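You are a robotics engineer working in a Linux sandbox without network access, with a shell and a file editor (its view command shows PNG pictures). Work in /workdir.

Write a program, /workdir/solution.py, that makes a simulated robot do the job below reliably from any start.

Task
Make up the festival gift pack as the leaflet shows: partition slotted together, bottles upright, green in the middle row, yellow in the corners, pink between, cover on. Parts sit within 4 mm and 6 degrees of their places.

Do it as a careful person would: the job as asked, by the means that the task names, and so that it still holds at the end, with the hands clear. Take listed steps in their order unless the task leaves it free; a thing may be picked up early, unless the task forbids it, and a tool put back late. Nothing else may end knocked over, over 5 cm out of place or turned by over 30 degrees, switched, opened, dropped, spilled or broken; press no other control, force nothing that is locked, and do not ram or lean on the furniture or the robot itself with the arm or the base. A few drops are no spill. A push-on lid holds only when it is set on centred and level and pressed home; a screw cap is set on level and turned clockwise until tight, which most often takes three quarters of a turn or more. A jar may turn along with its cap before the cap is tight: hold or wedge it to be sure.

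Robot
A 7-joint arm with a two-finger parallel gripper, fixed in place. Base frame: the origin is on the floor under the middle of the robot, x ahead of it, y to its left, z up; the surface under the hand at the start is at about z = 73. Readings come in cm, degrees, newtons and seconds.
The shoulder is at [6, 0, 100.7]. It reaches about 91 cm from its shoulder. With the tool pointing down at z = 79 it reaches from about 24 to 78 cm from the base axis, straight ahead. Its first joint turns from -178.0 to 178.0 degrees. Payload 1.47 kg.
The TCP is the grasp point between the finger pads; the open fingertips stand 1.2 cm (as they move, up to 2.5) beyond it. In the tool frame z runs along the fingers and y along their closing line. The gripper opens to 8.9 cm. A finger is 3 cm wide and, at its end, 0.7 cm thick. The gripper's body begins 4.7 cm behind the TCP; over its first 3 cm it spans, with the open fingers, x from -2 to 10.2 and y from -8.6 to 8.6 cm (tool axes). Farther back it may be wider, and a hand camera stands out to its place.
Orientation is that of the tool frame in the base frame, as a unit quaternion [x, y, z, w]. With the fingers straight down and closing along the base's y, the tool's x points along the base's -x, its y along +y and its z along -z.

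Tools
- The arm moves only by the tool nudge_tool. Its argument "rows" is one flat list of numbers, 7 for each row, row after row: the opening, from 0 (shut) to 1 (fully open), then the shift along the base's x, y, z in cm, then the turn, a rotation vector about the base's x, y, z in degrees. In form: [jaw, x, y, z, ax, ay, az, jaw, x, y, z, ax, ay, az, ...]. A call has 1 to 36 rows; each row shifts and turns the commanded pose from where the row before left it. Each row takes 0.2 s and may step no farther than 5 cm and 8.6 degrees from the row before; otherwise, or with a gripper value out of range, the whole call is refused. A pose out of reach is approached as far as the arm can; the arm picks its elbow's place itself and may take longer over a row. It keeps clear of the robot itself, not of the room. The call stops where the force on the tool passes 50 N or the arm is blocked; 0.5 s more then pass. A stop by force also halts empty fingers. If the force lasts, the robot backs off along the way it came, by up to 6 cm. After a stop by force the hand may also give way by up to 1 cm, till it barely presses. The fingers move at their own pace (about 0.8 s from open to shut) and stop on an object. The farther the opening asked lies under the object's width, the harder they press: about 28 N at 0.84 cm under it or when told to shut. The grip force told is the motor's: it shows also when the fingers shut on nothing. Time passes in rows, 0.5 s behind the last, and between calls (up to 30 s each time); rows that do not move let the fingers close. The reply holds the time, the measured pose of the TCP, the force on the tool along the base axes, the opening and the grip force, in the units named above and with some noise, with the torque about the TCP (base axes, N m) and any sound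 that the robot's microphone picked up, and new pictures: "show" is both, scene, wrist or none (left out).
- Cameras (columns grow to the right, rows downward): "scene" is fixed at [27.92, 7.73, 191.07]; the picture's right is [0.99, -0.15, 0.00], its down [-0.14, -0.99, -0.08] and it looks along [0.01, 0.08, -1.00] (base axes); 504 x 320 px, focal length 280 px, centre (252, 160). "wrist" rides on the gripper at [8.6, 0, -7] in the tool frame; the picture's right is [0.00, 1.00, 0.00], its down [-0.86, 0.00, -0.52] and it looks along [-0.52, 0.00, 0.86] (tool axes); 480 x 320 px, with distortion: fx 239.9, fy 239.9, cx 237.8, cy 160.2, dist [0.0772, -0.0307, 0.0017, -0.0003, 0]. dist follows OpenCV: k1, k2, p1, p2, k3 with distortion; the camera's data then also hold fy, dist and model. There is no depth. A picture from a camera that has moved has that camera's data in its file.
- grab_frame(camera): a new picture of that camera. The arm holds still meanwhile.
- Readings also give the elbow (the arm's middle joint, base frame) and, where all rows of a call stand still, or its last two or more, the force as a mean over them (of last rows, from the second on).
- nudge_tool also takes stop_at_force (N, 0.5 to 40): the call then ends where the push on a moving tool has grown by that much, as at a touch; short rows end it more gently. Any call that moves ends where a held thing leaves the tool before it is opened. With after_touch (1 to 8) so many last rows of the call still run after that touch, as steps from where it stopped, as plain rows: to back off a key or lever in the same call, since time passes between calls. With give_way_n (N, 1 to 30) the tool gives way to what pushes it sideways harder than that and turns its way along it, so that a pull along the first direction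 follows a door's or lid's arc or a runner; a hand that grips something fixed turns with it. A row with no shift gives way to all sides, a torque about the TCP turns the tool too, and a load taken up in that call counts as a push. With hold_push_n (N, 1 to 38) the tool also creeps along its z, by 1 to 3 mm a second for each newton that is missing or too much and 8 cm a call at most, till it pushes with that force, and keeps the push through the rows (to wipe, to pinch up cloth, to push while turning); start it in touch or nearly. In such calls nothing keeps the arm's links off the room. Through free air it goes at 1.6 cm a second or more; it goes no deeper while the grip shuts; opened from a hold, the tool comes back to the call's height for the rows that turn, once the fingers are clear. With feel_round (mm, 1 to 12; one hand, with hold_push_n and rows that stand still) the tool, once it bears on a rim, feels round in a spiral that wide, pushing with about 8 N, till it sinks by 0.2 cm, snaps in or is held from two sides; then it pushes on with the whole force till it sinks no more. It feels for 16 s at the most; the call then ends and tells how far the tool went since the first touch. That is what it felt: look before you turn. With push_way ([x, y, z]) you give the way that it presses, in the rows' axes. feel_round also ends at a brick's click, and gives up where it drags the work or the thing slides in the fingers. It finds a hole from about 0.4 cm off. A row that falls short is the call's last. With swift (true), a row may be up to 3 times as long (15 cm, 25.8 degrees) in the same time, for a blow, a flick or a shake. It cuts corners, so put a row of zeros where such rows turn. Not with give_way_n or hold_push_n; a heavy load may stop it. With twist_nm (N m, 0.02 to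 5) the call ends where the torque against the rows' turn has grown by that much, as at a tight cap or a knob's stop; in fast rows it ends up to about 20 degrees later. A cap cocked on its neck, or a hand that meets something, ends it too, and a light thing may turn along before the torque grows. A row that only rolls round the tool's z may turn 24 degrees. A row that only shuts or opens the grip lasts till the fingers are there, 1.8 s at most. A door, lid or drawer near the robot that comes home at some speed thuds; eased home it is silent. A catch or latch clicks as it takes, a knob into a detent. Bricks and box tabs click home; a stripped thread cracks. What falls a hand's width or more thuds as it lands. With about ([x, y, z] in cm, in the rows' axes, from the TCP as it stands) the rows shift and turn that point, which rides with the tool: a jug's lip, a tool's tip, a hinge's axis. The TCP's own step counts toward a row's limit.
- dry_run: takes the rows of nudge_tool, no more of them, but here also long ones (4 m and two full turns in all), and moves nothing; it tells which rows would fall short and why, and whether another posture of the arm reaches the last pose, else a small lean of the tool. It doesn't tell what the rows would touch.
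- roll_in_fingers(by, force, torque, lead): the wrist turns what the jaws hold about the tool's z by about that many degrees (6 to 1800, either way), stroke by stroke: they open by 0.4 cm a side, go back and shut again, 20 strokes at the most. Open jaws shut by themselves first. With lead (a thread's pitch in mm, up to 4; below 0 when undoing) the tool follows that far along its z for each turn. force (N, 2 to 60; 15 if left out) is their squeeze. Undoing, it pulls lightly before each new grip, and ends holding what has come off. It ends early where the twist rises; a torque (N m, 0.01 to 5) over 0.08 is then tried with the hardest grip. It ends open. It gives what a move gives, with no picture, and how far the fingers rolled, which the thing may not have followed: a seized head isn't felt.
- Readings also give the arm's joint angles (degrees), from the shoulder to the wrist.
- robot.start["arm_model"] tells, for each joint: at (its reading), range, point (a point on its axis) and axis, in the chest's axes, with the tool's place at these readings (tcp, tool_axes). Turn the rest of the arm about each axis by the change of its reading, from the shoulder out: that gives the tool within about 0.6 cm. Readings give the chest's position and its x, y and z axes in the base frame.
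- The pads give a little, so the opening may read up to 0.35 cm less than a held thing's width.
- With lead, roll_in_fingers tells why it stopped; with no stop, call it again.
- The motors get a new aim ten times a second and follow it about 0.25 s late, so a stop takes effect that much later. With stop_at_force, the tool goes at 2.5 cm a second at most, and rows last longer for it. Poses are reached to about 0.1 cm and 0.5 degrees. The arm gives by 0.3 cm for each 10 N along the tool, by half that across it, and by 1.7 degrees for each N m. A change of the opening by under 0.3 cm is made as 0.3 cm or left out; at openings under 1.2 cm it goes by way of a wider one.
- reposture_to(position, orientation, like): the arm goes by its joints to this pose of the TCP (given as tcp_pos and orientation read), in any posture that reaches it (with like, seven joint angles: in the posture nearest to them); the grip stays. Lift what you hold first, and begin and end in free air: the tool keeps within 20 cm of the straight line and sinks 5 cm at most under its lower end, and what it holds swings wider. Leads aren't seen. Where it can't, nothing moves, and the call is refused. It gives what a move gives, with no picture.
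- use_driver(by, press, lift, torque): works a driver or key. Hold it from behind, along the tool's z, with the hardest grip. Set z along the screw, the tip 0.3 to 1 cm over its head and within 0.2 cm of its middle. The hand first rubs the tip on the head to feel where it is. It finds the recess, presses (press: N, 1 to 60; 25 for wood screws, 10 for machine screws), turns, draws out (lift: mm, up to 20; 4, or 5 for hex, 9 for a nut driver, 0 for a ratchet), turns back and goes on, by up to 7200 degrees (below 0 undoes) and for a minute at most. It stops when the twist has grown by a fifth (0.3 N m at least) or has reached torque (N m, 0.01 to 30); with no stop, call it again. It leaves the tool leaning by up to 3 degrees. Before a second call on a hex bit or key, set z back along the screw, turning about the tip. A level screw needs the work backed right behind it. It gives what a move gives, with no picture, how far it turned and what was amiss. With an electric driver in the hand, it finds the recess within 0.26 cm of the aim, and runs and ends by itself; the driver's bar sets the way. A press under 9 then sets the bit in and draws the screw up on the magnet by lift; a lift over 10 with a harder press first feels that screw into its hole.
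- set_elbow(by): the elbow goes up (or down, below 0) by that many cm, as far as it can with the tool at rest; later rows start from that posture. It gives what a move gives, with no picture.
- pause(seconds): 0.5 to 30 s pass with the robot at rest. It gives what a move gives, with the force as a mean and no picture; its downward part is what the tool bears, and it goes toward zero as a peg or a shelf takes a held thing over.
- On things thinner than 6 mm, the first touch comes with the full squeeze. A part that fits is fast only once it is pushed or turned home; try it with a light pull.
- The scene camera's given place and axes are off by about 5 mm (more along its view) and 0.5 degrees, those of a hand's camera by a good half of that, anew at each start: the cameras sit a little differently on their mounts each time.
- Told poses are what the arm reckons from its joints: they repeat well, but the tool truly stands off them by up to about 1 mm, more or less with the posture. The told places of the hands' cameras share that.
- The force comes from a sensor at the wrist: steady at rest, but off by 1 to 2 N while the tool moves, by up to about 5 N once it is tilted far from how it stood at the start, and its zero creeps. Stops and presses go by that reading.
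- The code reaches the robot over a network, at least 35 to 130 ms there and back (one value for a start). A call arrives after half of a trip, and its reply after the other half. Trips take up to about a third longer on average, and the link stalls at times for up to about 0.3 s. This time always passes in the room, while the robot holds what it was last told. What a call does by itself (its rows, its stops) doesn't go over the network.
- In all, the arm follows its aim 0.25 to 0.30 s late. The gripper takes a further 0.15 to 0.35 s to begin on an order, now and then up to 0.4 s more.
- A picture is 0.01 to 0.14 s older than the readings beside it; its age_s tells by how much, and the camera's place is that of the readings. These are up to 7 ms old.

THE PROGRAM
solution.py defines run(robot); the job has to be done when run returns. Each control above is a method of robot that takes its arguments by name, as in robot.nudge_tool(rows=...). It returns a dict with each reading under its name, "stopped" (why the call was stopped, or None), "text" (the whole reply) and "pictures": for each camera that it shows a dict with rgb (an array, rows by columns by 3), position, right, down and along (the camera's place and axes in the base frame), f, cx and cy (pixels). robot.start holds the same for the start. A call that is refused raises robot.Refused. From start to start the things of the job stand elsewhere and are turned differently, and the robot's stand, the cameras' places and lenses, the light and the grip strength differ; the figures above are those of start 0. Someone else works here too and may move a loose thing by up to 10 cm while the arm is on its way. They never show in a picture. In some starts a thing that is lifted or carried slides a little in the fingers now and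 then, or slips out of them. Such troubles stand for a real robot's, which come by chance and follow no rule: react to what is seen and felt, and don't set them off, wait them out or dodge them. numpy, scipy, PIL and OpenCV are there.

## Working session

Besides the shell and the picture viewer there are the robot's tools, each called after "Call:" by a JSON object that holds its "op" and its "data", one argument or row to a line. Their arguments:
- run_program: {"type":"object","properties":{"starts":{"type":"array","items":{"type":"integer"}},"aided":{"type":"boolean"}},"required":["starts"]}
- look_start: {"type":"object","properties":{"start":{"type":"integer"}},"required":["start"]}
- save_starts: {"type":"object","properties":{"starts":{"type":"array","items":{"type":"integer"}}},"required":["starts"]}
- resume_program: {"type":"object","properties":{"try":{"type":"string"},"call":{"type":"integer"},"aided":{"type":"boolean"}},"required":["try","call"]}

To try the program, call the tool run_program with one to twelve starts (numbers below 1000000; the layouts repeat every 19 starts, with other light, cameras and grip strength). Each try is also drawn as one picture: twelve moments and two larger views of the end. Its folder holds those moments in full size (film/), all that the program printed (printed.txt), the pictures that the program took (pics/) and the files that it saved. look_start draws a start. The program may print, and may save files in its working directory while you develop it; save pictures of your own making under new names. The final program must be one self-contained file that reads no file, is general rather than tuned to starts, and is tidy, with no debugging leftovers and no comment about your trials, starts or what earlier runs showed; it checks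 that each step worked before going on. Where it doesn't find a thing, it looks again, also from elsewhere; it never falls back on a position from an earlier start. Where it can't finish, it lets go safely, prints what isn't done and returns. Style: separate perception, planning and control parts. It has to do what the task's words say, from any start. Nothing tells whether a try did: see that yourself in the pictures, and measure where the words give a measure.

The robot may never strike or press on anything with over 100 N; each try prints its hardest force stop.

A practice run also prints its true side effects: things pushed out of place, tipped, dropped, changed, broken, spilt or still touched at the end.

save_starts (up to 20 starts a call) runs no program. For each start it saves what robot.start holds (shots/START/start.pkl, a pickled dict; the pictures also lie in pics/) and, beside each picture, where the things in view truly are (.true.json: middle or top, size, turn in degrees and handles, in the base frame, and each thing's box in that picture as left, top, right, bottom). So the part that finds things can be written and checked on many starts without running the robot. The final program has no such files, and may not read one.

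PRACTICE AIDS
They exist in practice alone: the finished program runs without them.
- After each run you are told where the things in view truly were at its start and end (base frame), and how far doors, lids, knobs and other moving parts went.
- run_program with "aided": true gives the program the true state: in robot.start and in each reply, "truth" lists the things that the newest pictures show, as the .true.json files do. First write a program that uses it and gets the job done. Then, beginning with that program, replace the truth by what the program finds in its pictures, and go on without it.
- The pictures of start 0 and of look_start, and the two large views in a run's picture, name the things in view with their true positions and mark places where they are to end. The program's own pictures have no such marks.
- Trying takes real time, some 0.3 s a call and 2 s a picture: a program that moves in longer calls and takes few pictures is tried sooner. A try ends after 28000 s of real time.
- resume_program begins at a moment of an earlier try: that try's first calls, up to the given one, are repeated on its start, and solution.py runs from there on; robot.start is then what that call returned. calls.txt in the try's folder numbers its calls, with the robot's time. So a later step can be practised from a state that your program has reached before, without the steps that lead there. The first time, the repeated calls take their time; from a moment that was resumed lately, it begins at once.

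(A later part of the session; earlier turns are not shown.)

```bash
cd /workdir; cat src/c_plan.py
```

```text
# =============================================================================
# Planning: where the parts go
# =============================================================================
CARRY_HEIGHT = 15.0             # of a carried part's underside, over the table


@dataclass
class Handling:
    """What the hand has to know of a kind of part."""
    height: float
    width: float                # between the shut fingers
    opening: float              # to take it and to let it go, clear of its neighbours
    lift: float                 # how far it has to rise straight up from where it waits
    entry: float                # how far over its seat it can first touch the pack
    slide: float                # how far it may have slid down in the fingers unseen


STRIP = Handling(STRIP_HEIGHT, STRIP_THICKNESS, opening=0.95, lift=7.5, entry=6.0, slide=1.5)
FLAT_STRIP = Handling(STRIP_THICKNESS, STRIP_HEIGHT, opening=6.9, lift=8.0, entry=1.5, slide=1.5)
BOTTLE = Handling(BOTTLE_HEIGHT, 2.9, opening=3.8, lift=14.2, entry=6.0, slide=1.5)
FALLEN_BOTTLE = replace(BOTTLE, width=2 * BOTTLE_RADIUS, opening=6.2)
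COVER = Handling(COVER_HEIGHT, 3.55, opening=6.0, lift=5.0, entry=8.2, slide=0.35)


@dataclass(eq=False)
class Place:
    """Where a part ends up, in the base's frame."""
    kind: str                   # 'long' or 'short' for a strip, a bottle's colour, or 'cover'
    pose: np.ndarray

    @property
    def handling(self):
        return STRIP if self.kind in STRIP_TOPS else BOTTLE if self.kind in COLOURS else COVER

    @property
    def name(self):
        return self.kind + (' strip' if self.handling is STRIP else ' bottle' if self.handling is BOTTLE else '')

    @property
    def drop(self):
        """From the carrying height down to the seat."""
        return CARRY_HEIGHT + self.handling.height - BASE_HEIGHT - self.pose[2, 3]

    def rises(self, part, base):
        """How far a part has to rise to the carrying height: straight up, and in all."""
        whole = (base @ self.pose)[2, 3] + self.drop - part[2, 3]
        return min(self.handling.lift, whole), whole


# A strip's poses in the frame of the cover, whose y axis points toward the robot.
STANDING_ON_COVER = frame((0, COVER_HALF[1] - 2.0, STRIP_HEIGHT))
LEANING_ON_COVER = frame((0, COVER_HALF[1] - 5.0, 0.1)) @ rolled(-35) @ frame((0, 0, STRIP_HEIGHT))


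def lies_flat(strip):
    return 45 < abs(roll_of(strip)) < 135


def upended(strip):
    """The frame in the middle of a strip's lower edge, as if that were its top."""
    return strip @ frame((0, 0, -STRIP_HEIGHT)) @ rolled(180)


def face_of(strip):
    """The frame in the middle of a lying strip, with z out of its upper face."""
    return strip @ frame((0, 0, -STRIP_HEIGHT / 2)) @ rolled(-math.copysign(90, roll_of(strip)))


def resting(strip, table):
    """A strip's pose, lifted so far that neither of its long edges lies under the table's top."""
    lowest = min(strip[2, 3], upended(strip)[2, 3])
    return raised(strip, max(0.0, table + STRIP_THICKNESS / 2 - lowest))


def jutting_from_cover(strip):
    """The pose, in the cover's frame, in which a lying strip's upper edge juts out toward the robot."""
    return frame((0, COVER_HALF[1] + 2.2, STRIP_THICKNESS / 2)) @ rolled(-90) @ frame(yaw=180 * (roll_of(strip) > 0))


def toppled(top, axis):
    """The pose of a bottle with its top at a point, named so that its y is level and its x points upward."""
    pitch = math.degrees(math.acos(axis[2]))
    return frame(top, math.degrees(math.atan2(-axis[1], -axis[0]))) @ small_move((0, 0, 0, 0, -pitch, 0))


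def axis_of(bottle, margin=0.0):
    """Points along a bottle's axis, from a margin under its top to a margin over its foot."""
    return transform(bottle, np.outer(np.linspace(margin, BOTTLE_HEIGHT - margin, 7), (0, 0, -1)))


def leaflet():
    """The places in the order in which they are filled."""
    def strips(kind, spots, yaw):
        return [Place(kind, frame((x * PITCH, y * PITCH, STRIP_HEIGHT - BASE_DEPTH), yaw)) for x, y in spots]

    def bottles(colour, columns, rows):
        return [Place(colour, frame((x * PITCH, y * PITCH, BOTTLE_HEIGHT - BASE_DEPTH))) for y in rows for x in columns]

    return (strips('long', [(0, 0.5), (0, -0.5)], 0)
            + strips('short', [(0, 0), (1, 0), (-1, 0)], 90)
            + bottles('green', (-0.5, 0.5, -1.5, 1.5), (0,))
            + bottles('pink', (-0.5, 0.5), (1, -1))
            + bottles('yellow', (-1.5, 1.5), (1, -1))
            + [Place('cover', frame((0, 0, COVER_HEIGHT - LEDGE_DEPTH)))])


# =============================================================================
# Planning: poses and paths of the hand
# =============================================================================
TRAVEL_HEIGHT = 25.0            # of the empty hand, over the table
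MARGIN = 0.15                   # between the hand and what it passes
UPRIGHT_CAMERA = 29.0           # the lean at which the camera looks straight down
LEANS = range(-24, 25, 8)       # with which a strip can be held


def hand(position, heading, lean=0.0, roll=0.0):
    """A pose of the tool with the fingers down.

    The camera looks along the heading; a lean swings the fingertips toward the camera's side, a roll sideways.
    """
    turn = Rotation.from_euler('ZXY', [heading, roll, lean], degrees=True) * Rotation.from_quat([0, 1, 0, 0])
    return frame(position, turn=turn)


def at_least(pose, z):
    return raised(pose, max(0.0, z - pose[2, 3]))


def eased(count):
    """Shares of a way, in at least count steps, that begin and end slowly."""
    t = np.linspace(0, 1, max(1, math.ceil(count)) + 1)[1:]
    return t * t * (3 - 2 * t)


def between(start, goal, shares):
    turn = (rotation_of(goal) * rotation_of(start).inv()).as_rotvec()
    return [frame(start[:3, 3] + share * (goal[:3, 3] - start[:3, 3]),
                  turn=Rotation.from_rotvec(share * turn) * rotation_of(start)) for share in shares]


def separation(start, goal):
    """The distance and the angle between two poses."""
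    return (np.linalg.norm(goal[:3, 3] - start[:3, 3]),
            math.degrees((rotation_of(goal) * rotation_of(start).inv()).magnitude()))


def straight(start, goal, pace):
    """An eased straight path; pace is the mean length of a step."""
    length, turn = separation(start, goal)
    return between(start, goal, eased(max(length / pace, turn / 5.0)))


def steady(start, goal, pace):
    """A straight path in even steps."""
    length, turn = separation(start, goal)
    count = max(1, math.ceil(max(length / pace, turn / 8.5)))
    return between(start, goal, np.arange(1, count + 1) / count)


def cheapest_first(options):
    return [option for _, option in sorted(options, key=lambda pair: pair[0])]


def holds_along(kind):
    return np.linspace(-1, 1, 11) * (STRIP_LENGTH[kind] / 2 - 0.9)


@functools.lru_cache
def hand_points(opening):
    """Points all over the fingers, the space between them and the front of the gripper's body, in the tool's frame."""
    knots, thicknesses, widths = FINGER_PROFILE
    backs = np.union1d(knots, np.arange(4.3, 7.1, 0.4))
    fingers = [(x * width, y * (opening / 2 + thickness), FINGERTIP - back)
               for back, thickness, width in zip(backs, np.interp(backs, knots, thicknesses), np.interp(backs, knots, widths))
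               for x in (-1, 0, 1) for y in np.linspace(-1, 1, 25)]
    body = itertools.product((-2, 2, 6, 10.2), np.linspace(-1, 1, 7) * min(8.6, opening / 2 + 5.2), (-4.7, -7.7))
    return np.array(fingers + list(body))


@dataclass
class Grip:
    """How the hand takes a part from above."""
    turn: float                 # the hand's heading in the part's frame
    lean: float
    depth: float                # of the middle of the fingertips, under the part's top
    opening: float
    along: float = 0.0          # from the part's middle
    aside: float = 0.0
    askew: float = 0.0          # the hand's roll about the part's x axis
    lead_in: tuple = ()         # the grips by way of which the open fingers come in

    def pose(self, part):
        tips = hand((self.along, self.aside, -self.depth), self.turn, self.lean)
        return part @ rolled(self.askew) @ tips @ frame((0, 0, -FINGERTIP))

    def way_in(self, part):
        return [grip.pose(part) for grip in (*self.lead_in, self)]

    def hover(self, part, height):
        """The pose from which the fingers set out."""
        first = (*self.lead_in, self)[0]
        return replace(first, depth=first.depth - height).pose(part)

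    def held(self, part, tool):
        """The part's pose in the tool's frame, once the fingers have centred it and turned it their way."""
        held = inverse(tool) @ part @ rolled(self.askew)
        held[1, 3] = 0.0
        return held

    def skewed(self, askew):
        """The grip with the hand rolled about a strip's upper edge, and opened so far that the strip still fits."""
        slant = (self.depth + FINGER_HALF_WIDTH * abs(math.sin(math.radians(self.lean)))) * math.tan(math.radians(askew))
        return replace(self, askew=askew, aside=self.aside - slant / 2, opening=self.opening + abs(slant))


class HeadOnGrip(Grip):
    """A grip to which the hand comes along its fingers, however the part lies."""

    def hover(self, part, height):
        return self.pose(part) @ frame((0, 0, -height))


def edge_grip(turn, lean, along, askew, play=0.9):
    """A grip across the width of a lying strip, in the frame of its face."""
    span, rise, _ = STRIP_HEIGHT * unit(abs(askew))
    return Grip(turn, lean, rise / 2 + 0.1, span + play, along, askew=askew)


class Obstacles:
    """Things that stand in the hand's way, each given by the pose and the half sizes of its top."""

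    def __init__(self, blocks):
        self.inverses = inverse(np.array([pose for pose, _ in blocks]))
        self.halves = np.array([half for _, half in blocks])

    def gaps(self, points):
        """How far each of some points keeps from them all."""
        points = self.inverses[:, :3, :3] @ points.T + self.inverses[:, :3, 3:]
        return np.maximum((np.abs(points[:, :2]) - self.halves[..., None]).max(1), points[:, 2]).min(0)

    def room(self, pose, opening):
        return self.gaps(transform(pose, hand_points(opening))).min()

    def choose(self, grips, part):
        """The first grip that leaves the hand room enough, else the one that leaves it most; None if all collide."""
        best, most = None, -0.03
        for grip in grips:
            if self.room(grip.pose(part), grip.opening) > most:
                poses = grip.way_in(part) + [grip.hover(part, height) for height in (1, 3, 6, 10)]
                room = min(self.room(pose, grip.opening) for pose in poses)
                if room > MARGIN:
                    return grip
                if room > most:
                    best, most = grip, room + 0.02
        return best


class Planner:
    """Chooses poses and paths that suit the arm."""

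    def __init__(self, start, camera):
        model = start['arm_model']
        chest = np.array(start['chest position'], float)
        self.camera = camera
        self.angles = np.array(model['at'], float)
        self.axes = np.array(model['axis'], float)
        self.points = np.array(model['point'], float) + chest
        self.tool = frame(np.array(model['tcp']) + chest, turn=Rotation.from_matrix(np.transpose(model['tool_axes'])))
        self.shoulder, elbow, wrist = self.points[[1, 3, 5]]
        self.arm_length = np.linalg.norm(elbow - self.shoulder) + np.linalg.norm(wrist - elbow)
        x, y, z = transform(inverse(self.tool), wrist)
        self.wrist_back, self.wrist_side = -z, math.hypot(x, y)

    # ---- the arm's reach -----------------------------------------------------
    def bearing(self, position):
        return math.degrees(math.atan2(position[1] - self.shoulder[1], position[0] - self.shoulder[0]))

    def radius(self, position):
        return math.hypot(*(position[:2] - self.shoulder[:2]))

    def around(self, bearing, radius, z):
        return np.array([*self.shoulder[:2], z]) + radius * unit(bearing)

    def homeward(self, position):
        """The heading at which the camera looks back at the robot and the last joint is centred."""
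        return self.bearing(position) + 180

    def twist(self, pose):
        return wrap(yaw_of(pose) - self.homeward(pose[:3, 3]))

    def spare_reach(self, pose):
        """How far the arm is from being stretched out."""
        flange = transform(pose, (0, 0, -self.wrist_back)) - self.shoulder
        along = flange @ pose[:3, 2]
        across = math.sqrt(flange @ flange - along ** 2)
        return self.arm_length - math.hypot(along, across - self.wrist_side)

    def strain(self, poses):
        """How badly a set of poses suits the arm; 0 is best."""
        return max(10 * max(0.0, 4.0 - self.spare_reach(p)) + 0.03 * abs(self.twist(p))
                   + max(0.0, abs(self.twist(p)) - 120) for p in poses)

    def within_reach(self, pose):
        """The pose, drawn toward the robot as far as the arm needs."""
        while self.spare_reach(pose) < 1.5 and self.radius(pose[:3, 3]) > 35:
            pose = shifted(pose, -unit(self.bearing(pose[:3, 3])))
        return pose

    def forward(self, angles):
        pose = self.tool
        for point, axis, change in list(zip(self.points, self.axes, angles - self.angles))[::-1]:
            pose = frame(point, turn=Rotation.from_rotvec(axis * change, degrees=True)) @ frame(-point) @ pose
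        return pose

    def posture(self, pose):
        """Joint angles for a pose, with the elbow up."""
        def errors(angles):
            miss = inverse(pose) @ self.forward(angles)
            return np.r_[miss[:3, 3], 20 * rotation_of(miss).as_rotvec(), 0.05 * angles[2]]
        guess = [self.bearing(pose[:3, 3]), 10, 0, 100, 0, 70, -self.twist(pose)]
        return least_squares(errors, guess, ftol=1e-3, max_nfev=15).x

    def swing(self, start, goal, pace):
        """An eased path round the robot's axis that keeps the last joint within its range."""
        def parts(pose):
            position = pose[:3, 3]
            lean = (rotation_of(pose) * rotation_of(hand((0, 0, 0), yaw_of(pose))).inv()).as_rotvec(degrees=True)
            lean = Rotation.from_euler('z', -yaw_of(pose), degrees=True).apply(lean)
            return np.r_[self.bearing(position), self.radius(position), position[2], self.twist(pose), lean]

        def pose_at(values):
            position = self.around(*values[:3])
            lean = frame(turn=Rotation.from_rotvec(values[4:], degrees=True))
            return frame(position, self.homeward(position) + values[3]) @ lean @ hand((0, 0, 0), 0)

        first, change = parts(start), parts(goal) - parts(start)
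        length = np.linalg.norm([math.radians(change[0]) * max(first[1], first[1] + change[1]), *change[1:3]])
        turn = np.linalg.norm([change[0] + change[3], *change[4:]])
        return [pose_at(first + change * share) for share in eased(max(length / pace, turn / 5.0))]

    # ---- where to look from --------------------------------------------------
    def station(self, point, distance, heading=None, lean=UPRIGHT_CAMERA, roll=0.0):
        """The tool's pose that puts a point in the middle of the picture, as nearly as the arm can."""
        pose = hand((0, 0, 0), self.homeward(point) if heading is None else heading, lean, roll)
        return self.within_reach(shifted(pose, point - transform(pose @ self.camera.mount, (0, 0, distance))))

    def stations_round(self, point, distance, heading=None):
        """Stations for a search: straight over a point, then farther off and on all sides."""
        turned = frame(point, self.bearing(point))
        return [self.station(transform(turned, (outward, aside, 0)), distance + farther, heading)
                for outward, aside, farther in ((0, 0, 0), (0, 7, 2), (0, -7, 2), (-9, 0, 8),
                                                (0, 15, 12), (9, 0, 12), (0, -15, 12))]

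    def stations_aslant(self, point, heading=None):
        """Stations that show a point from above and aslant from four sides."""
        return [self.station(point, 30, heading, lean, roll)
                for lean, roll in ((UPRIGHT_CAMERA, 0), (22, 27), (0, 0), (22, -27), (52, 0))]

    def stations_over_base(self, over, base):
        """Stations from which the base shows past a part that is carried at the pose over."""
        eye = (over @ self.camera.mount)[:3, 3]
        heading = frame(yaw=yaw_of(over))
        shift = base[:3, 3] - transform(heading, (11 * (1 - tilt_of(over) / 35), 0, 0)) - eye
        shift[2] = max(0.0, base[2, 3] + 28 - eye[2])
        return [over] + [self.within_reach(shifted(over, shift + transform(heading, offset)))
                         for offset in ((0, 0, 0), (-6, 0, 8), (-3, 9, 8), (-3, -9, 8))]

    # ---- how to take a part and put it down ----------------------------------
    def way_round(self, place, base, held):
        """The turn about the upright with which a held part goes into its place most easily, and the strain."""
        over = raised(base @ place.pose, place.drop)
        turns = [self.homeward(over[:3, 3]) - yaw_of(over @ inverse(held))] if place.handling is BOTTLE else [0, 180]
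        return min((self.strain([over @ frame(yaw=turn) @ inverse(held)]), turn) for turn in turns)[::-1]

    def effort(self, grip, part, place, base):
        pose = grip.pose(part)
        return (0.15 * abs(grip.lean) + self.strain([pose, raised(pose, place.rises(part, base)[0])])
                + self.way_round(place, base, grip.held(part, pose))[1])

    def easiest(self, grips, part, place, base):
        return min(grips, key=lambda grip: self.effort(grip, part, place, base))

    def strip_grip(self, part, place, base, turns=(0, 180)):
        return self.easiest([Grip(turn, lean, 1.7, STRIP.opening) for turn in turns for lean in LEANS], part, place, base)

    def rack_grips(self, part, place, base):
        """Grips for a strip in the rack, best first. In some the open fingers come in askew and push it aside."""
        plain, options = self.strip_grip(part, place, base), []
        for depth, straddle, askew, aside in itertools.product((1.7, 1.15, 0.85), (0.65, 1.15, 1.7), range(-21, 22, 7),
                                                               (0, 0.1, -0.1, 0.25, -0.25, 0.4, -0.4, 0.55, -0.55)):
            astride = replace(plain, depth=min(straddle, depth), aside=aside)
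            entry = replace(astride, aside=np.clip(aside / 2, -0.2, 0.2)).skewed(askew)
            options.append((0.1 * abs(askew) + 3 * abs(aside) - depth - 0.5 * astride.depth,
                            replace(astride, depth=depth, opening=entry.opening, lead_in=(entry, astride))))
        return cheapest_first(options)

    def face_grips(self, part, kind, cover):
        """Grips over the upper edge of a fallen strip, best first."""
        options = []
        rolls = {np.clip(roll_of(part), -60, 60), *range(-60, 61, 10)}
        for turn, lean, roll in itertools.product((0, 180), LEANS, rolls):
            plain, askew = Grip(turn, lean, 1.7, STRIP.opening), roll - roll_of(part)
            if abs(askew) < 45:
                cost = 0.2 * self.effort(plain.skewed(askew), part, Place(kind, STANDING_ON_COVER), cover) + 0.1 * abs(askew)
                options += [(cost + 0.2 * abs(along) - 2 * depth + 3 * abs(aside),
                             replace(plain, depth=depth, along=along, aside=aside).skewed(askew))
                            for along in holds_along(kind) for depth in (1.7, 1.15, 0.75) for aside in (0, 0.15, -0.15)]
        return (grip for grip in cheapest_first(options) if self.reaches(grip, part))

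    def edge_grips(self, face, kind, rest):
        """Grips across the width of a lying strip that is to be laid down near the pose rest, best first.

        The more level the hand, the better its lower finger catches an edge that rests on the table.
        """
        options = []
        for turn, lean, roll in itertools.product((0, 180), LEANS, range(-49, 50, 7)):
            askew = roll - roll_of(face)
            if abs(askew) < 26:
                for along in holds_along(kind):
                    grip = edge_grip(turn, lean, along, askew)
                    strain = self.strain([grip.pose(face), replace(grip, askew=0).hover(rest, 5)])
                    options.append((0.5 * abs(lean) + 0.6 * abs(roll) + abs(along) + strain, grip))
        return (grip for grip in cheapest_first(options) if self.reaches(grip, face) and self.lays(grip, rest))

    def lays(self, grip, rest):
        """Whether a strip that is held by its edges can be laid down near the pose rest."""
        return any(self.spare_reach(replace(grip, askew=0).hover(rest @ frame((x, 0, 0)), 2)) > 0.5 for x in (0, 8, -8))

    def freeing_shift(self, face, kind, obstacles, bed, rest):
        """The shortest shift that brings a lying strip flat onto its bed, with room to pinch it; None if none does."""
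        top, half = bed
        flat = levelled(raised(face, top[2, 3] + STRIP_THICKNESS / 2 - face[2, 3]))
        edges = transform(flat, np.array([(x, y, 0) for x in np.linspace(-0.5, 0.5, 11) for y in (-0.5, 0.5)])
                          * (STRIP_LENGTH[kind], STRIP_HEIGHT, 0))
        least = np.minimum(obstacles.gaps(edges), 0.0) - 0.4
        pinches = [edge_grip(turn, lean, along, askew, play=1.5) for turn in (0, 180) for along in holds_along(kind)[::2]
                   for lean, askew in ((0, 0), (16, 0), (-16, 0), (0, 21), (0, -21))]
        pinches = [grip for grip in pinches if self.lays(grip, rest)]
        for length, angle in itertools.product((1.5, 3, 4.5, 6, 8, 11, 14), range(0, 360, 15)):
            shift = length * unit(yaw_of(flat) + angle)
            gaps = np.array([obstacles.gaps(edges + share * shift) for share in (0.25, 0.5, 0.75, 1)])
            goal = shifted(flat, shift)
            borne = (np.abs(transform(inverse(top), goal[:3, 3])[:2]) < np.subtract(half, 0.8)).all()
            if borne and (gaps > least).all() and gaps[-1].min() > -0.1:
                if any(self.reaches(grip, goal) and obstacles.room(grip.pose(goal), grip.opening) > MARGIN for grip in pinches):
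                    return shift
        return None

    def touching_grips(self, face, kind, shift):
        """Ways to set the shut fingertips on a lying strip so as to shift it, best first."""
        grips = [Grip(turn, lean, -0.8, 0.0, along) for turn in range(0, 360, 90) for lean in LEANS for along in holds_along(kind)]
        return cheapest_first([(0.3 * abs(grip.lean) + abs(grip.along)
                                + self.strain([grip.pose(face), grip.pose(shifted(face, shift))]), grip) for grip in grips])

    def pushing_grips(self, part, kind, length):
        """Ways to set the shut fingers behind a leaning strip and push it a length along its x, best first."""
        options, roll = [], roll_of(part)
        behind = -math.copysign(STRIP_LENGTH[kind] / 2 + FINGER_HALF_WIDTH, length)
        for turn, lean, down, wide in itertools.product(range(0, 360, 90), LEANS, np.arange(0.5, STRIP_HEIGHT, 0.75), (0, 0.4, 0.8)):
            depth, aside, _ = down * unit(roll) + [1.0, math.copysign(wide, roll), 0]
            start, middle, end = (Grip(turn, lean, depth, 0.0, behind + share * length, aside, -roll) for share in (-0.5, 0.3, 1))
            options.append((0.1 * abs(lean) + 0.5 * abs(down - 3) + 2 * wide + self.strain([start.pose(part), end.pose(part)]),
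                            replace(end, lead_in=(start, middle))))
        return (grip for grip in cheapest_first(options) if self.reaches(grip, part))

    def reaches(self, grip, part):
        return min(self.spare_reach(grip.hover(part, 10)), self.spare_reach(raised(grip.pose(part), STRIP.lift))) > 0.5

    def spot_on_cover(self, cover, poses, held):
        """Of some poses on the cover, also moved along it, the one that a held part gets to most easily."""
        spots = [(0.1 * abs(x), cover @ frame((x, 0, 0)) @ pose) for pose in poses for x in (0, 4, -4, 8, -8)]
        return cheapest_first([(cost + self.strain([raised(spot @ inverse(held), 5)]), spot) for cost, spot in spots])[0]

    def bottle_grip(self, part, place, base):
        """The fingertips stay above the cap's lower edge, where they could catch as they open."""
        turn = self.homeward(part[:3, 3]) - yaw_of(part)
        return self.easiest([Grip(turn, lean, CAP_HEIGHT - 0.25, BOTTLE.opening) for lean in range(0, 31, 6)], part, place, base)

    def side_grips(self, part, leans):
        """Grips round a fallen bottle's body, or else round its cap, that keep it clear of the palm, best first."""
        options = []
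        for lean, roll, depth in itertools.product(leans, range(-42, 43, 14), (0.7, *np.arange(5.5, 11.0))):
            along, across, _ = unit(abs(lean))
            if depth * abs(along) + CAP_RADIUS < 5.5:
                cost = 0.7 * abs(depth - 7.5) + 0.3 * max(0, lean - 72) + 0.1 * abs(roll)
                for reach, play in ((1.3, 1.7), (1.3, 0.9), (0.8, 0.9), (0.5, 0.7)):
                    x, y, _ = -reach * across * unit(roll)
                    opening = 2 * np.interp(depth, *BOTTLE_PROFILE) + play
                    options.append((cost - 2 * reach, HeadOnGrip(roll + 180 * (lean < 0), lean, depth + reach * along, opening, x, y)))
        return self.feasible(options, part)

    def righting_grips(self, part):
        """Grips with which a fallen bottle can be stood up: by the cap while it only leans, else by the body."""
        by_cap = [(0.05 * abs(lean), HeadOnGrip(turn, lean, CAP_HEIGHT - 0.25, 4.6))
                  for turn in (0, 180) for lean in range(-18, 31, 6) if tilt_of(part) < 50]
        return self.feasible(by_cap, part) + self.side_grips(part, range(60, 91, 6))

    def feasible(self, options, part):
        """Of some (cost, grip) pairs, the grips that the arm can get to, best first."""
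        poses = [grip.pose(part) for _, grip in options]
        return cheapest_first([(cost + 0.1 * tilt_of(pose) + self.strain([pose]), grip) for (cost, grip), pose in zip(options, poses)
                               if self.reaches(grip, part) and abs(self.twist(pose)) < 160 and pose[2, 2] < -0.7])

    def spot_on_crate(self, crate, obstacles, grip):
        """A pose in which a bottle can be laid on the crate, side-on to the robot and clear of the others; or None."""
        bearing, options = self.bearing(crate), []
        for turn, x, y in itertools.product((90, -90), (0, 4, -4, 8, -8), (0, 4, -4)):
            axis, middle = unit(bearing + turn), transform(frame(crate, bearing), (x, y, BOTTLE_RADIUS))
            spot = toppled(middle + axis * BOTTLE_HEIGHT / 2, axis)
            if obstacles.gaps(axis_of(spot)).min() > BOTTLE_RADIUS + 2 and obstacles.room(grip.pose(spot), FULL_GAP) > 1.5:
                options.append((0.3 * math.hypot(x, y) + self.strain([grip.pose(spot)]), spot))
        return next(iter(cheapest_first(options)), None)

    def cover_grip(self, part, place, base):
        """The fingers meet two of the knob's ten lobes and stay just off the top."""
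        return self.easiest([Grip(turn, lean, -0.45 - FINGER_HALF_WIDTH * math.sin(math.radians(lean)), COVER.opening)
                             for turn in range(0, 360, 36) for lean in range(0, 37, 6)], part, place, base)

    def way_out(self, grip, part, place, base):
        """The corners of the way from a grip up to the carrying height; the wide cover also comes in, past the leaflet."""
        start = grip.pose(part)
        lifted, clear = (raised(start, rise) for rise in place.rises(part, base))
        clear = self.within_reach(clear)
        position = clear[:3, 3]
        inward = max(0.0, self.radius(position) - self.radius(base[:3, 3]) - 4) if place.handling is COVER else 0.0
        return [start, lifted, clear, shifted(clear, -inward * unit(self.bearing(position)))]
```

```bash
cd /workdir; sed -n 1,480p src/d_ctl.py
```

```text
# =============================================================================
# Control: the arm
# =============================================================================
class Mishap(Exception):
    """A step went wrong in a way that another attempt may mend."""


class OutOfReach(Mishap):
    """The arm fell short of its aim."""


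class Jam(Mishap):
    """A part does not go into its place."""


class NotYet(Exception):
    """A step has to wait till other parts are out of the way."""


class GiveUp(Exception):
    """The job can't be carried on."""


@dataclass
class Load:
    """The part in the fingers."""
    handling: Handling
    held: np.ndarray            # its pose in the tool's frame
    way: list                   # the tool's poses by which it came from where it waited


class Arm:
    """Moves the tool along paths and keeps the latest readings."""

    def __init__(self, robot, camera, planner):
        self.robot, self.camera, self.planner = robot, camera, planner
        self.reply = robot.start
        self.aim = self.pose    # the pose that the arm was last told to hold
        self.opening = self.gap
        self.load = None

    @property
    def pose(self):
        return tool_pose(self.reply)

    @property
    def gap(self):
        return self.reply['finger_gap']

    @property
    def wrench(self):
        """The force on the tool and the torque about it."""
        return np.array([self.reply.get('mean force', self.reply['wrist_force']), self.reply['torque']], float)

    def follow(self, path, opening=None, rest=0, look=False, **options):
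        """Runs through a path's poses, then stands for rest rows. Tells whether it touched nothing."""
        if opening is not None:
            self.opening = opening
        path = list(path) + [path[-1]] * rest
        while path:
            rows = self.next_rows(path)
            if look and not path:
                options['show'] = 'wrist'
            self.reply = self.robot.nudge_tool(rows=rows, **options)
            self.take_stock(settled=rest >= 2 and not path)
            if self.reply['stopped']:
                if 'stop_at_force' in options:
                    return False
                raise Mishap(f"the arm was stopped: {self.reply['stopped']}")
        return True

    def next_rows(self, path):
        """Takes as much off the front of a path as one call can run, and moves the aim there."""
        rows = []
        while path and len(rows) < 36:
            steps = steady(self.aim, path[0], 4.9)
            turn = (rotation_of(steps[0]) * rotation_of(self.aim).inv()).as_rotvec(degrees=True)
            rows.append([min(1.0, self.opening / FULL_GAP), *(steps[0][:3, 3] - self.aim[:3, 3]), *turn])
            self.aim = steps[0]
            if len(steps) == 1:
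                path.pop(0)
        return [float(value) for row in rows for value in row]

    def take_stock(self, settled):
        """Brings the aim into line with the readings, and notices if the load is gone."""
        length, turn = separation(self.aim, self.pose)
        if turn > (0.6 if settled else 2.0):
            self.aim = self.pose
        elif self.reply['stopped'] or length > (0.13 if settled else 0.8):
            note('resync', length) if not self.reply['stopped'] else None
            self.aim = frame(self.pose[:3, 3], turn=rotation_of(self.aim))
        if self.load and self.gap < self.load.handling.width / 2:
            self.load = None
            raise Mishap('the part slipped out of the fingers')
        if length > 1.5 and not self.reply['stopped']:
            raise OutOfReach('the arm fell short of its aim')

    def glide(self, goal, pace=2.5, **options):
        self.follow(straight(self.aim, goal, pace), **options)

    def swing(self, goal, pace=2.8, **options):
        self.follow(self.planner.swing(self.aim, goal, pace), **options)

    def rise(self, z):
        """Goes up to a height: straight at first, then as the arm's reach allows."""
        if self.aim[2, 3] < z - 0.5:
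            free = raised(self.aim, min(6.0, z - self.aim[2, 3]))
            top = self.planner.within_reach(at_least(free, z))
            try:
                self.follow(straight(self.aim, free, 1.5) + straight(free, top, 2.5))
            except OutOfReach:
                self.glide(top)

    def travel(self, goal):
        """Takes the empty hand through free air, and brings the elbow back up."""
        try:
            self.reply = self.robot.reposture_to(position=goal[:3, 3].tolist(),
                                                 orientation=rotation_of(goal).as_quat().tolist(),
                                                 like=self.planner.posture(goal).tolist())
        except self.robot.Refused:
            self.swing(goal)
        else:
            self.aim = goal
            self.take_stock(settled=False)

    def view_from(self, pose, opening=None):
        self.swing(pose, 2.2 if self.load else 2.8, opening=opening, rest=2, look=True)
        return self.view()

    def view(self):
        """What the wrist camera showed at the end of the last move."""
        return View(self.camera, self.reply)

    def touches(self, goal, force, pace=0.4):
        """Creeps toward a goal. Tells whether it met something on the way."""
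        return not self.follow(steady(self.aim, goal, pace), stop_at_force=force)

    def creep(self, goal):
        """Creeps to a goal, trying once more after a touch. Tells whether it got there, or very nearly."""
        return any(not self.touches(goal, 5.0) or separation(self.pose, goal)[0] < 0.7 for _ in range(2))

    def lower_into(self, seat, slide):
        """Lowers the load till it stands, at most slide over the seat, and presses it home. Tells whether it could."""
        tare, below = self.wrench, raised(seat, -0.5)
        for _ in range(8):
            top = at_least(below, self.aim[2, 3])
            near = raised(below, min(top[2, 3] - below[2, 3], 0.9))
            if self.follow([top] + steady(top, near, 0.35) + steady(near, below, 0.15), stop_at_force=3.5):
                return False
            note('down', self.pose[:3, 3] - seat[:3, 3])
            if self.pose[2, 3] - seat[2, 3] < slide:
                return self.press(raised(below, -0.2), tare)
            if not self.ease_past(tare):
                return False
            below[:2, 3] = self.aim[:2, 3]
        return False

    def press(self, goal, tare):
        """Presses the load down lightly, and eases off again. Tells whether it was borne."""
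        if self.touches(goal, 7.0, 0.15):
            return True
        borne = (self.wrench - tare)[0, 2] > 3.0
        self.follow([raised(self.aim, self.pose[2, 3] - self.aim[2, 3])])
        return borne

    def ease_past(self, tare):
        """Presses lightly on what the load has caught on and yields sideways. Tells whether it came free."""
        step = np.array([0, 0, -0.12])
        for _ in range(7):
            self.follow([shifted(self.aim, step)], rest=3)
            push, torque = self.wrench - tare
            sideways = np.linalg.norm(push[:2])
            note('  press', self.pose[:3, 3], push, torque)
            if step[2] < 0 and push[2] < 0.7 and sideways < 1.0:
                return True
            lever = 100 * np.cross([0, 0, 1], torque) / max(push[2], 2.0)
            if self.load.handling is STRIP and np.linalg.norm(lever) > 7.0 and sideways < 0.45 * push[2]:
                clear = raised(self.aim, 0.4)           # an end stands squarely on the wall: back off from that side
                self.follow([clear, shifted(clear, -0.17 * normalised(lever))])
                return True
            step = np.r_[np.clip(0.06 * push[:2], -0.1, 0.1), -0.12 if push[2] < 2.8 else 0.0 if push[2] < 4.0 else 0.08]
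        return False

    def let_go(self):
        opening, self.load = self.load.handling.opening, None
        try:
            self.follow([self.aim], opening, rest=3)
        except Mishap:          # a stop halts the fingers too
            self.follow([self.aim], opening, rest=3)


# =============================================================================
# Control: looking for things
# =============================================================================
class Lookout:
    """Takes the camera about and keeps track of where things are."""

    def __init__(self, arm, places):
        self.arm, self.camera, self.planner = arm, arm.camera, arm.planner
        self.cells = [place for place in places if place.handling is BOTTLE]
        self.table = TABLE_Z
        self.base = self.rack = self.cover = None
        self.crate = None       # the middle of the board that the bottles wait on
        self.racked = []        # (kind, pose) of the strips that were last seen in the rack
        self.slotted = []       # the places that hold their strips
        self.waiting = []       # (colour, pose) of the bottles that aren't packed yet
        self.packed = {}        # for each cell that holds its bottle, the bottle's pose in the base's frame
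        self.fallen = {}        # for a colour, the pose of a bottle that lies where it can't be got at yet
        self.twists = itertools.cycle((0, 30, -30))     # each search is made from other sides

    @property
    def bottles(self):
        """(colour, pose) of all of the bottles that are known to stand."""
        return self.waiting + [(cell.kind, self.base @ pose) for cell, pose in self.packed.items()]

    def lacks(self, colour):
        return sum(other == colour for other, _ in self.bottles) < BOTTLES_PER_COLOUR

    def point(self, position, height):
        return np.array([*position[:2], self.table + height])

    def fly_over(self, pose):
        """Takes the empty hand over the top of everything till it is above a pose."""
        self.arm.rise(self.table + TRAVEL_HEIGHT)
        self.arm.travel(self.planner.within_reach(at_least(pose, self.table + TRAVEL_HEIGHT)))

    def go_to(self, pose, opening):
        self.fly_over(pose)
        self.arm.swing(pose, opening=opening, rest=2)

    def visit(self, stations, opening=None):
        """Takes the empty hand to each station, and yields the views."""
        self.fly_over(stations[0])
        for station in stations:
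            try:
                yield self.arm.view_from(station, opening)
            except OutOfReach:
                yield self.arm.view_from(self.arm.aim)

    def survey(self):
        """Looks along the table till it has seen the base, the cover, the strips and the bottles."""
        self.arm.rise(self.table + 39)
        views, caps, racks = [], [], []
        for bearing in (40, 0, 80, -40, 20, 60, 120, -20, 100):
            station = self.planner.station(self.planner.around(bearing, 56, self.table), 54)
            view, = self.visit([station], FULL_GAP)
            views.append(view)
            self.camera.balance([seen.raw for seen in views])
            if self.base is None and (found := find_base(view, self.table + BASE_HEIGHT)):
                self.base = found.pose
            if self.cover is None and (found := find_cover(view, self.table + BOARD + COVER_HEIGHT)):
                self.cover = found.pose
            if found := find_rack(view, self.table + BOARD + STRIP_HEIGHT):
                racks.append(found)
            caps += [f.pose[:3, 3] for _, f in find_caps([view], *view.footprint(self.table + BOARD + BOTTLE_HEIGHT))]
            if len(views) >= 3 and self.base is not None and self.cover is not None and racks and len(caps) >= 10:
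                self.rack = max(racks, key=lambda rack: rack[0])[1]
                self.crate = np.median([cap for cap in caps if apart(frame(cap), self.base) > 15] or caps, 0)
                return
        raise GiveUp('not all of the parts could be found')

    def calibrate(self):
        """Learns the camera's true seat and the table's height from the empty base."""
        for _ in range(3):
            centre, stations = self.base[:3, 3], []
            for twist, lean, distance, aside in ((0, 0, 33, 0), (80, 0, 33, 7), (80, 29, 29, -7), (0, 29, 27, 0),
                                                 (-80, 29, 29, 7), (-80, 0, 33, -7), (0, 15, 34, 9)):
                heading = self.planner.homeward(centre) + twist
                stations.append(self.planner.station(centre + aside * unit(heading + 90), distance, heading, lean))
            found = calibrate(self.camera, list(self.visit(stations)), self.base)
            note('calibrated', self.camera.correction, found)
            if found.holds(0.85):
                self.base, self.table = found.pose, found.pose[2, 3] - BASE_HEIGHT
                return
            self.camera.correction = np.zeros(6)
            self.seek_base()
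        raise GiveUp('the base could not be measured')

    # ---- the base ------------------------------------------------------------
    def fit_base(self, views, guess):
        """The base's fit near a guess, allowing for all that is known to hide it."""
        load = self.arm.load
        through_cover = load is not None and load.handling is COVER
        for view in views:
            view.bottles = [pose for _, pose in self.waiting]
            if through_cover:
                view.cover = view.tool @ load.held
            elif load and load.handling is BOTTLE:
                view.bottles.append(view.tool @ load.held)
        caps = self.packed.values()
        shape = CapShape([cap[:3, 3] for cap in caps]) if through_cover else BaseShape(caps)
        found = fit(views, shape, guess, (0.5, 0.5, 0, 0, 0, 2))
        note('base', found)
        return found

    def update_base(self, views):
        """Measures the base where it was, or wherever else the last view shows it. Tells whether it could."""
        def sure(candidate):
            return candidate.holds(0.5, 30) and candidate.doubt[:2].max() < 0.04

        found = self.fit_base(views, self.base)
        if not sure(found) and (elsewhere := find_base(views[-1], self.base[2, 3], yaw_of(self.base), self.packed.values())):
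            found = self.fit_base(views[-1:], raised(elsewhere.pose, self.base[2, 3] - elsewhere.pose[2, 3]))
        if sure(found):
            self.base = found.pose
        return sure(found)

    def seek_base(self):
        stations = self.planner.stations_round(self.base[:3, 3], 34)
        if not any(self.update_base([view]) for view in self.visit(stations, FULL_GAP)):
            raise GiveUp('the base could not be found again')

    def in_base(self, pose):
        return (np.abs(transform(inverse(self.base), pose[:3, 3])[:2]) < LIP_HALF).all()

    # ---- the parts that wait -------------------------------------------------
    def board(self):
        """The middle of the top of the board with the rack and the cover; its y axis points to the table's edge."""
        rack = frame(self.point(self.rack[:3, 3], BOARD), yaw_of(self.rack))
        return nearest_way_round(rack, yaw_of(self.cover)) @ frame((0, -RACK_ON_BOARD, 0))

    def neighbours(self, strip):
        return [(kind, pose) for kind, pose in self.racked if is_another(1.0, strip, [pose])]

    def can_wait(self, strip, kind):
        """Whether a fallen strip lies low and clear of the base, while another of its kind stands in the rack."""
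        ends = [face_of(strip) @ frame((side * STRIP_LENGTH[kind] / 2, 0, 0)) for side in (-1, 0, 1)]
        return lies_flat(strip) and kind in dict(self.racked) and not any(self.in_base(end) for end in ends)

    def bears(self, strip):
        """Whether a strip lies on the cover."""
        return (np.abs(transform(inverse(self.cover), face_of(strip)[:3, 3])) < (*COVER_HALF, 1.8)).all()

    def bed(self, strip):
        """The pose and the half sizes of the top on which a lying strip can be slid about."""
        if self.bears(strip):
            return self.cover, COVER_HALF
        return self.board() @ frame((0, BOARD_HALF[1] - 44, -BOARD)), (99, 50)

    def obstacles(self, part, floor=BOARD + COMB, sunk=0.0):
        """What stands round a part, with a floor at a height over the table and the cover sunk by some way."""
        strips = self.neighbours(part) + [(place.kind, self.base @ place.pose) for place in self.slotted]
        walls = [(self.base @ frame(unit(90 * side) * (LIP_HALF[side % 2] + 0.5), 90 * side), (0.5, LIP_HALF[1 - side % 2] + 1.0))
                 for side in range(4)]
        bottles = [(raised(frame(pose[:3, 3], yaw), -depth), (half, 0.45 * half)) for _, pose in self.bottles
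                   for depth, half in ((0, CAP_RADIUS + 0.3), (3.0, BOTTLE_RADIUS)) for yaw in range(0, 180, 45)
                   if apart(pose, part) < 30]
        combs = [(self.board() @ frame((side * COMB_SPACING / 2, RACK_ON_BOARD, COMB)), COMB_HALF) for side in (1, -1)]
        return Obstacles([(frame(self.point(part[:3, 3], floor)), (99, 99)), (raised(self.board(), -0.4), BOARD_HALF),
                          (raised(self.cover, -sunk), COVER_HALF), (raised(self.cover, KNOB_HEIGHT), (KNOB_RADIUS,) * 2)]
                         + combs + walls + bottles
                         + [(pose, (STRIP_LENGTH[kind] / 2, STRIP_THICKNESS / 2)) for kind, pose in strips])

    def obstacles_over_bed(self, strip):
        """What stands round a lying strip, for fingers that feel their way down to what it lies on."""
        return self.obstacles(strip, floor=-1.0, sunk=0.8 * self.bears(strip))

    def standing_strips(self, kind):
        """Yields the poses of the strips of a kind in the rack, in the order in which they are best taken."""
        centre = self.point(self.rack[:3, 3], BOARD + STRIP_HEIGHT)
        heading = yaw_of(nearest_way_round(self.rack, self.planner.homeward(centre)))
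        for k, view in enumerate(self.visit(self.planner.stations_round(centre, 24, heading), FULL_GAP)):
            half, turn = (6, 6) if k == 0 else (14, 30)
            self.racked = [strip for strip in find_strips(view, frame(centre, heading), (half, half), turn)
                           if not self.in_base(strip[1])]
            note('strips', self.racked)
            if len(self.racked) == STRIP_COUNT:
                self.rack = frame(np.median([pose[:3, 3] for _, pose in self.racked], 0), yaw_of(self.racked[0][1]))
            for pose in sorted((pose for other, pose in self.racked if other == kind), key=lambda pose: -apart(pose, self.cover)):
                close = self.arm.view_from(self.planner.station(pose[:3, 3], 21, yaw_of(pose)))
                found = fit([close], StripShape(kind), pose, (0.5, 0.5, 0, 0, 0, 2), (0.3, 0.15))
                note('strip', found)
                if found.holds(0.4):
                    yield found.pose

    def seek_fallen_strip(self, kind, count):
        """The pose of a strip that has fallen; None if count of its kind stand in the rack, or if none is found."""
        rack, base = self.rack[:3, 3], self.base[:3, 3]
        known, twist = None, next(self.twists)
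        for spot, height in ((rack, 4), ((rack + base) / 2, 4), (base, 4), (self.cover[:3, 3], 10)):
            stations = self.planner.stations_aslant(self.point(spot, height), self.planner.homeward(spot) + twist / 2)
            views = list(self.visit(stations, FULL_GAP))
            guesses = []
            if known is None:
                standing, askew = sort_rack(views, frame(self.point(rack, BOARD + STRIP_HEIGHT), yaw_of(self.rack)))
                note('standing', count, ' '.join(k for k, _ in standing))
                if sum(other == kind for other, _ in standing) >= count:
                    return None
                hidden = [strip for strip in self.racked if all(apart(strip[1], pose) > 1.2 for _, pose in standing)]
                self.racked = standing + hidden
                known = [pose for _, pose in self.racked] + [self.base @ place.pose for place in self.slotted]
                guesses = [(0.0, pose) for other, pose in askew if other == kind]
            guesses = [guess for guess in find_fallen_strips(views, kind, self.table) if shows_strip(views, kind, *guess)] + guesses
            note('fallen', guesses)
            for pose in [pose for score, pose in guesses if is_another(score, pose, known)][:3]:
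                middle = transform(pose, (0, 0, -STRIP_HEIGHT / 2))
                heading = self.planner.homeward(middle) + wrap(yaw_along(pose) - self.planner.homeward(middle), 180)
                score, pose = measure_strip(list(self.visit(self.planner.stations_aslant(middle, heading))), kind, pose)
                if pose is not None and is_another(score, pose, known):
                    return resting(pose, self.table)
        return None

    def count_bottles(self):
        """Lists the upright bottles that aren't packed, looking from more sides while some are missing."""
        crate = frame(self.point(self.crate, BOARD + BOTTLE_HEIGHT))
        heading = self.planner.homeward(self.crate) + next(self.twists)
        views, self.waiting = [], []
        for view in self.visit(self.planner.stations_round(crate[:3, 3] + 10 * unit(heading), 38, heading), FULL_GAP):
            views.append(view)
            if len(views) < 3:
                continue
            for colour, found in find_caps(views[-3:], crate, (40, 40)):
                near = apart(found.pose, crate) < 23 or apart(found.pose, self.base) < 17
                if near and all(apart(found.pose, pose) > 3.5 for _, pose in self.bottles):
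                    self.waiting.append((colour, found.pose))
            note('bottles', [(c, p[:3, 3]) for c, p in self.waiting])
            if not any(self.lacks(colour) for colour in COLOURS):
                break

    def locate_crate(self):
        """Counts the bottles while the crate is full, each time round the middle of those found before."""
        for _ in range(3):
            self.count_bottles()
            if self.waiting:
                self.crate = np.mean([pose[:3, 3] for _, pose in self.waiting], 0)
            if len(self.waiting) >= len(self.cells):
                return

    def seek_stray_bottle(self, colour):
        """The pose of a bottle of a colour that the count has missed, or None."""
        standing = [pose for other, pose in self.bottles if other == colour]

        def maps_of(spot):
            stations = self.planner.stations_aslant(self.point(spot, max(8.0, spot[2] - self.table)))
            return [BottleMap(view, colour, standing) for view in self.visit(stations, FULL_GAP)]

        crate, base = self.point(self.crate, 0), self.point(self.base[:3, 3], 0)
        outward = 12 * unit(self.planner.bearing(crate))
        for spot in ((crate + base) / 2, crate, base, crate + outward, crate - 0.7 * outward, 1.4 * crate - 0.4 * base,
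                     self.point(self.cover[:3, 3], 17)):
            maps = maps_of(spot)
            score, pose = find_fallen_bottle(maps, self.point(spot, 0))
            note('stray', colour, score, transform(pose, (0, 0, -6.2)), pose)
            if score > 0.5:
                middle = transform(pose, (0, 0, -BOTTLE_HEIGHT / 2))
                score, pose = find_fallen_bottle(maps + maps_of(middle), self.point(middle, 0))
                note('stray2', colour, score, transform(pose, (0, 0, -6.2)), pose)
                if score > 0.6 and self.obstacles(pose, floor=0.0).gaps(axis_of(pose, 2.0)).min() > 0.5:
                    return toppled(pose[:3, 3], pose[:3, 2])
        return None

    def is_blocked(self, cell):
        """Whether a fallen bottle lies over a cell."""
        seat = self.base @ cell.pose
        return any(apart(frame(point), seat) < 2 * BOTTLE_RADIUS and point[2] > self.base[2, 3]
                   for pose in self.fallen.values() for point in axis_of(pose))

    def next_bottle(self, colour):
        """Strikes the bottle of a colour that is nearest to the base off the list, and returns its pose."""
        choices = [k for k, (other, _) in enumerate(self.waiting) if other == colour]
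        if not choices:
            raise NotYet(f'no {colour} bottle can be got at')
        return self.waiting.pop(min(choices, key=lambda k: apart(self.waiting[k][1], self.base)))[1]

    def seek_cover(self):
        """Measures the cover, whether it still waits or lies on the pack. Tells whether it could."""
        heights = (BOARD + COVER_HEIGHT, BASE_HEIGHT - LEDGE_DEPTH + COVER_HEIGHT)
        stations = [self.planner.stations_round(self.point(pose[:3, 3], height), 26)
                    for pose, height in zip((self.cover, self.base), heights)]
        for view in self.visit([station for pair in zip(*stations) for station in pair], FULL_GAP):
            for height in heights:
                if found := find_cover(view, self.table + height):
                    note('cover', found)
                    self.cover = nearest_way_round(found.pose, self.planner.bearing(found.pose[:3, 3]) + 90)
                    return True
        return False

    # ---- the parts that were put in ------------------------------------------
    def views_of(self, seat, distance, aside, turn=90):
        """Two views of a pose in the pack, from either side."""
```

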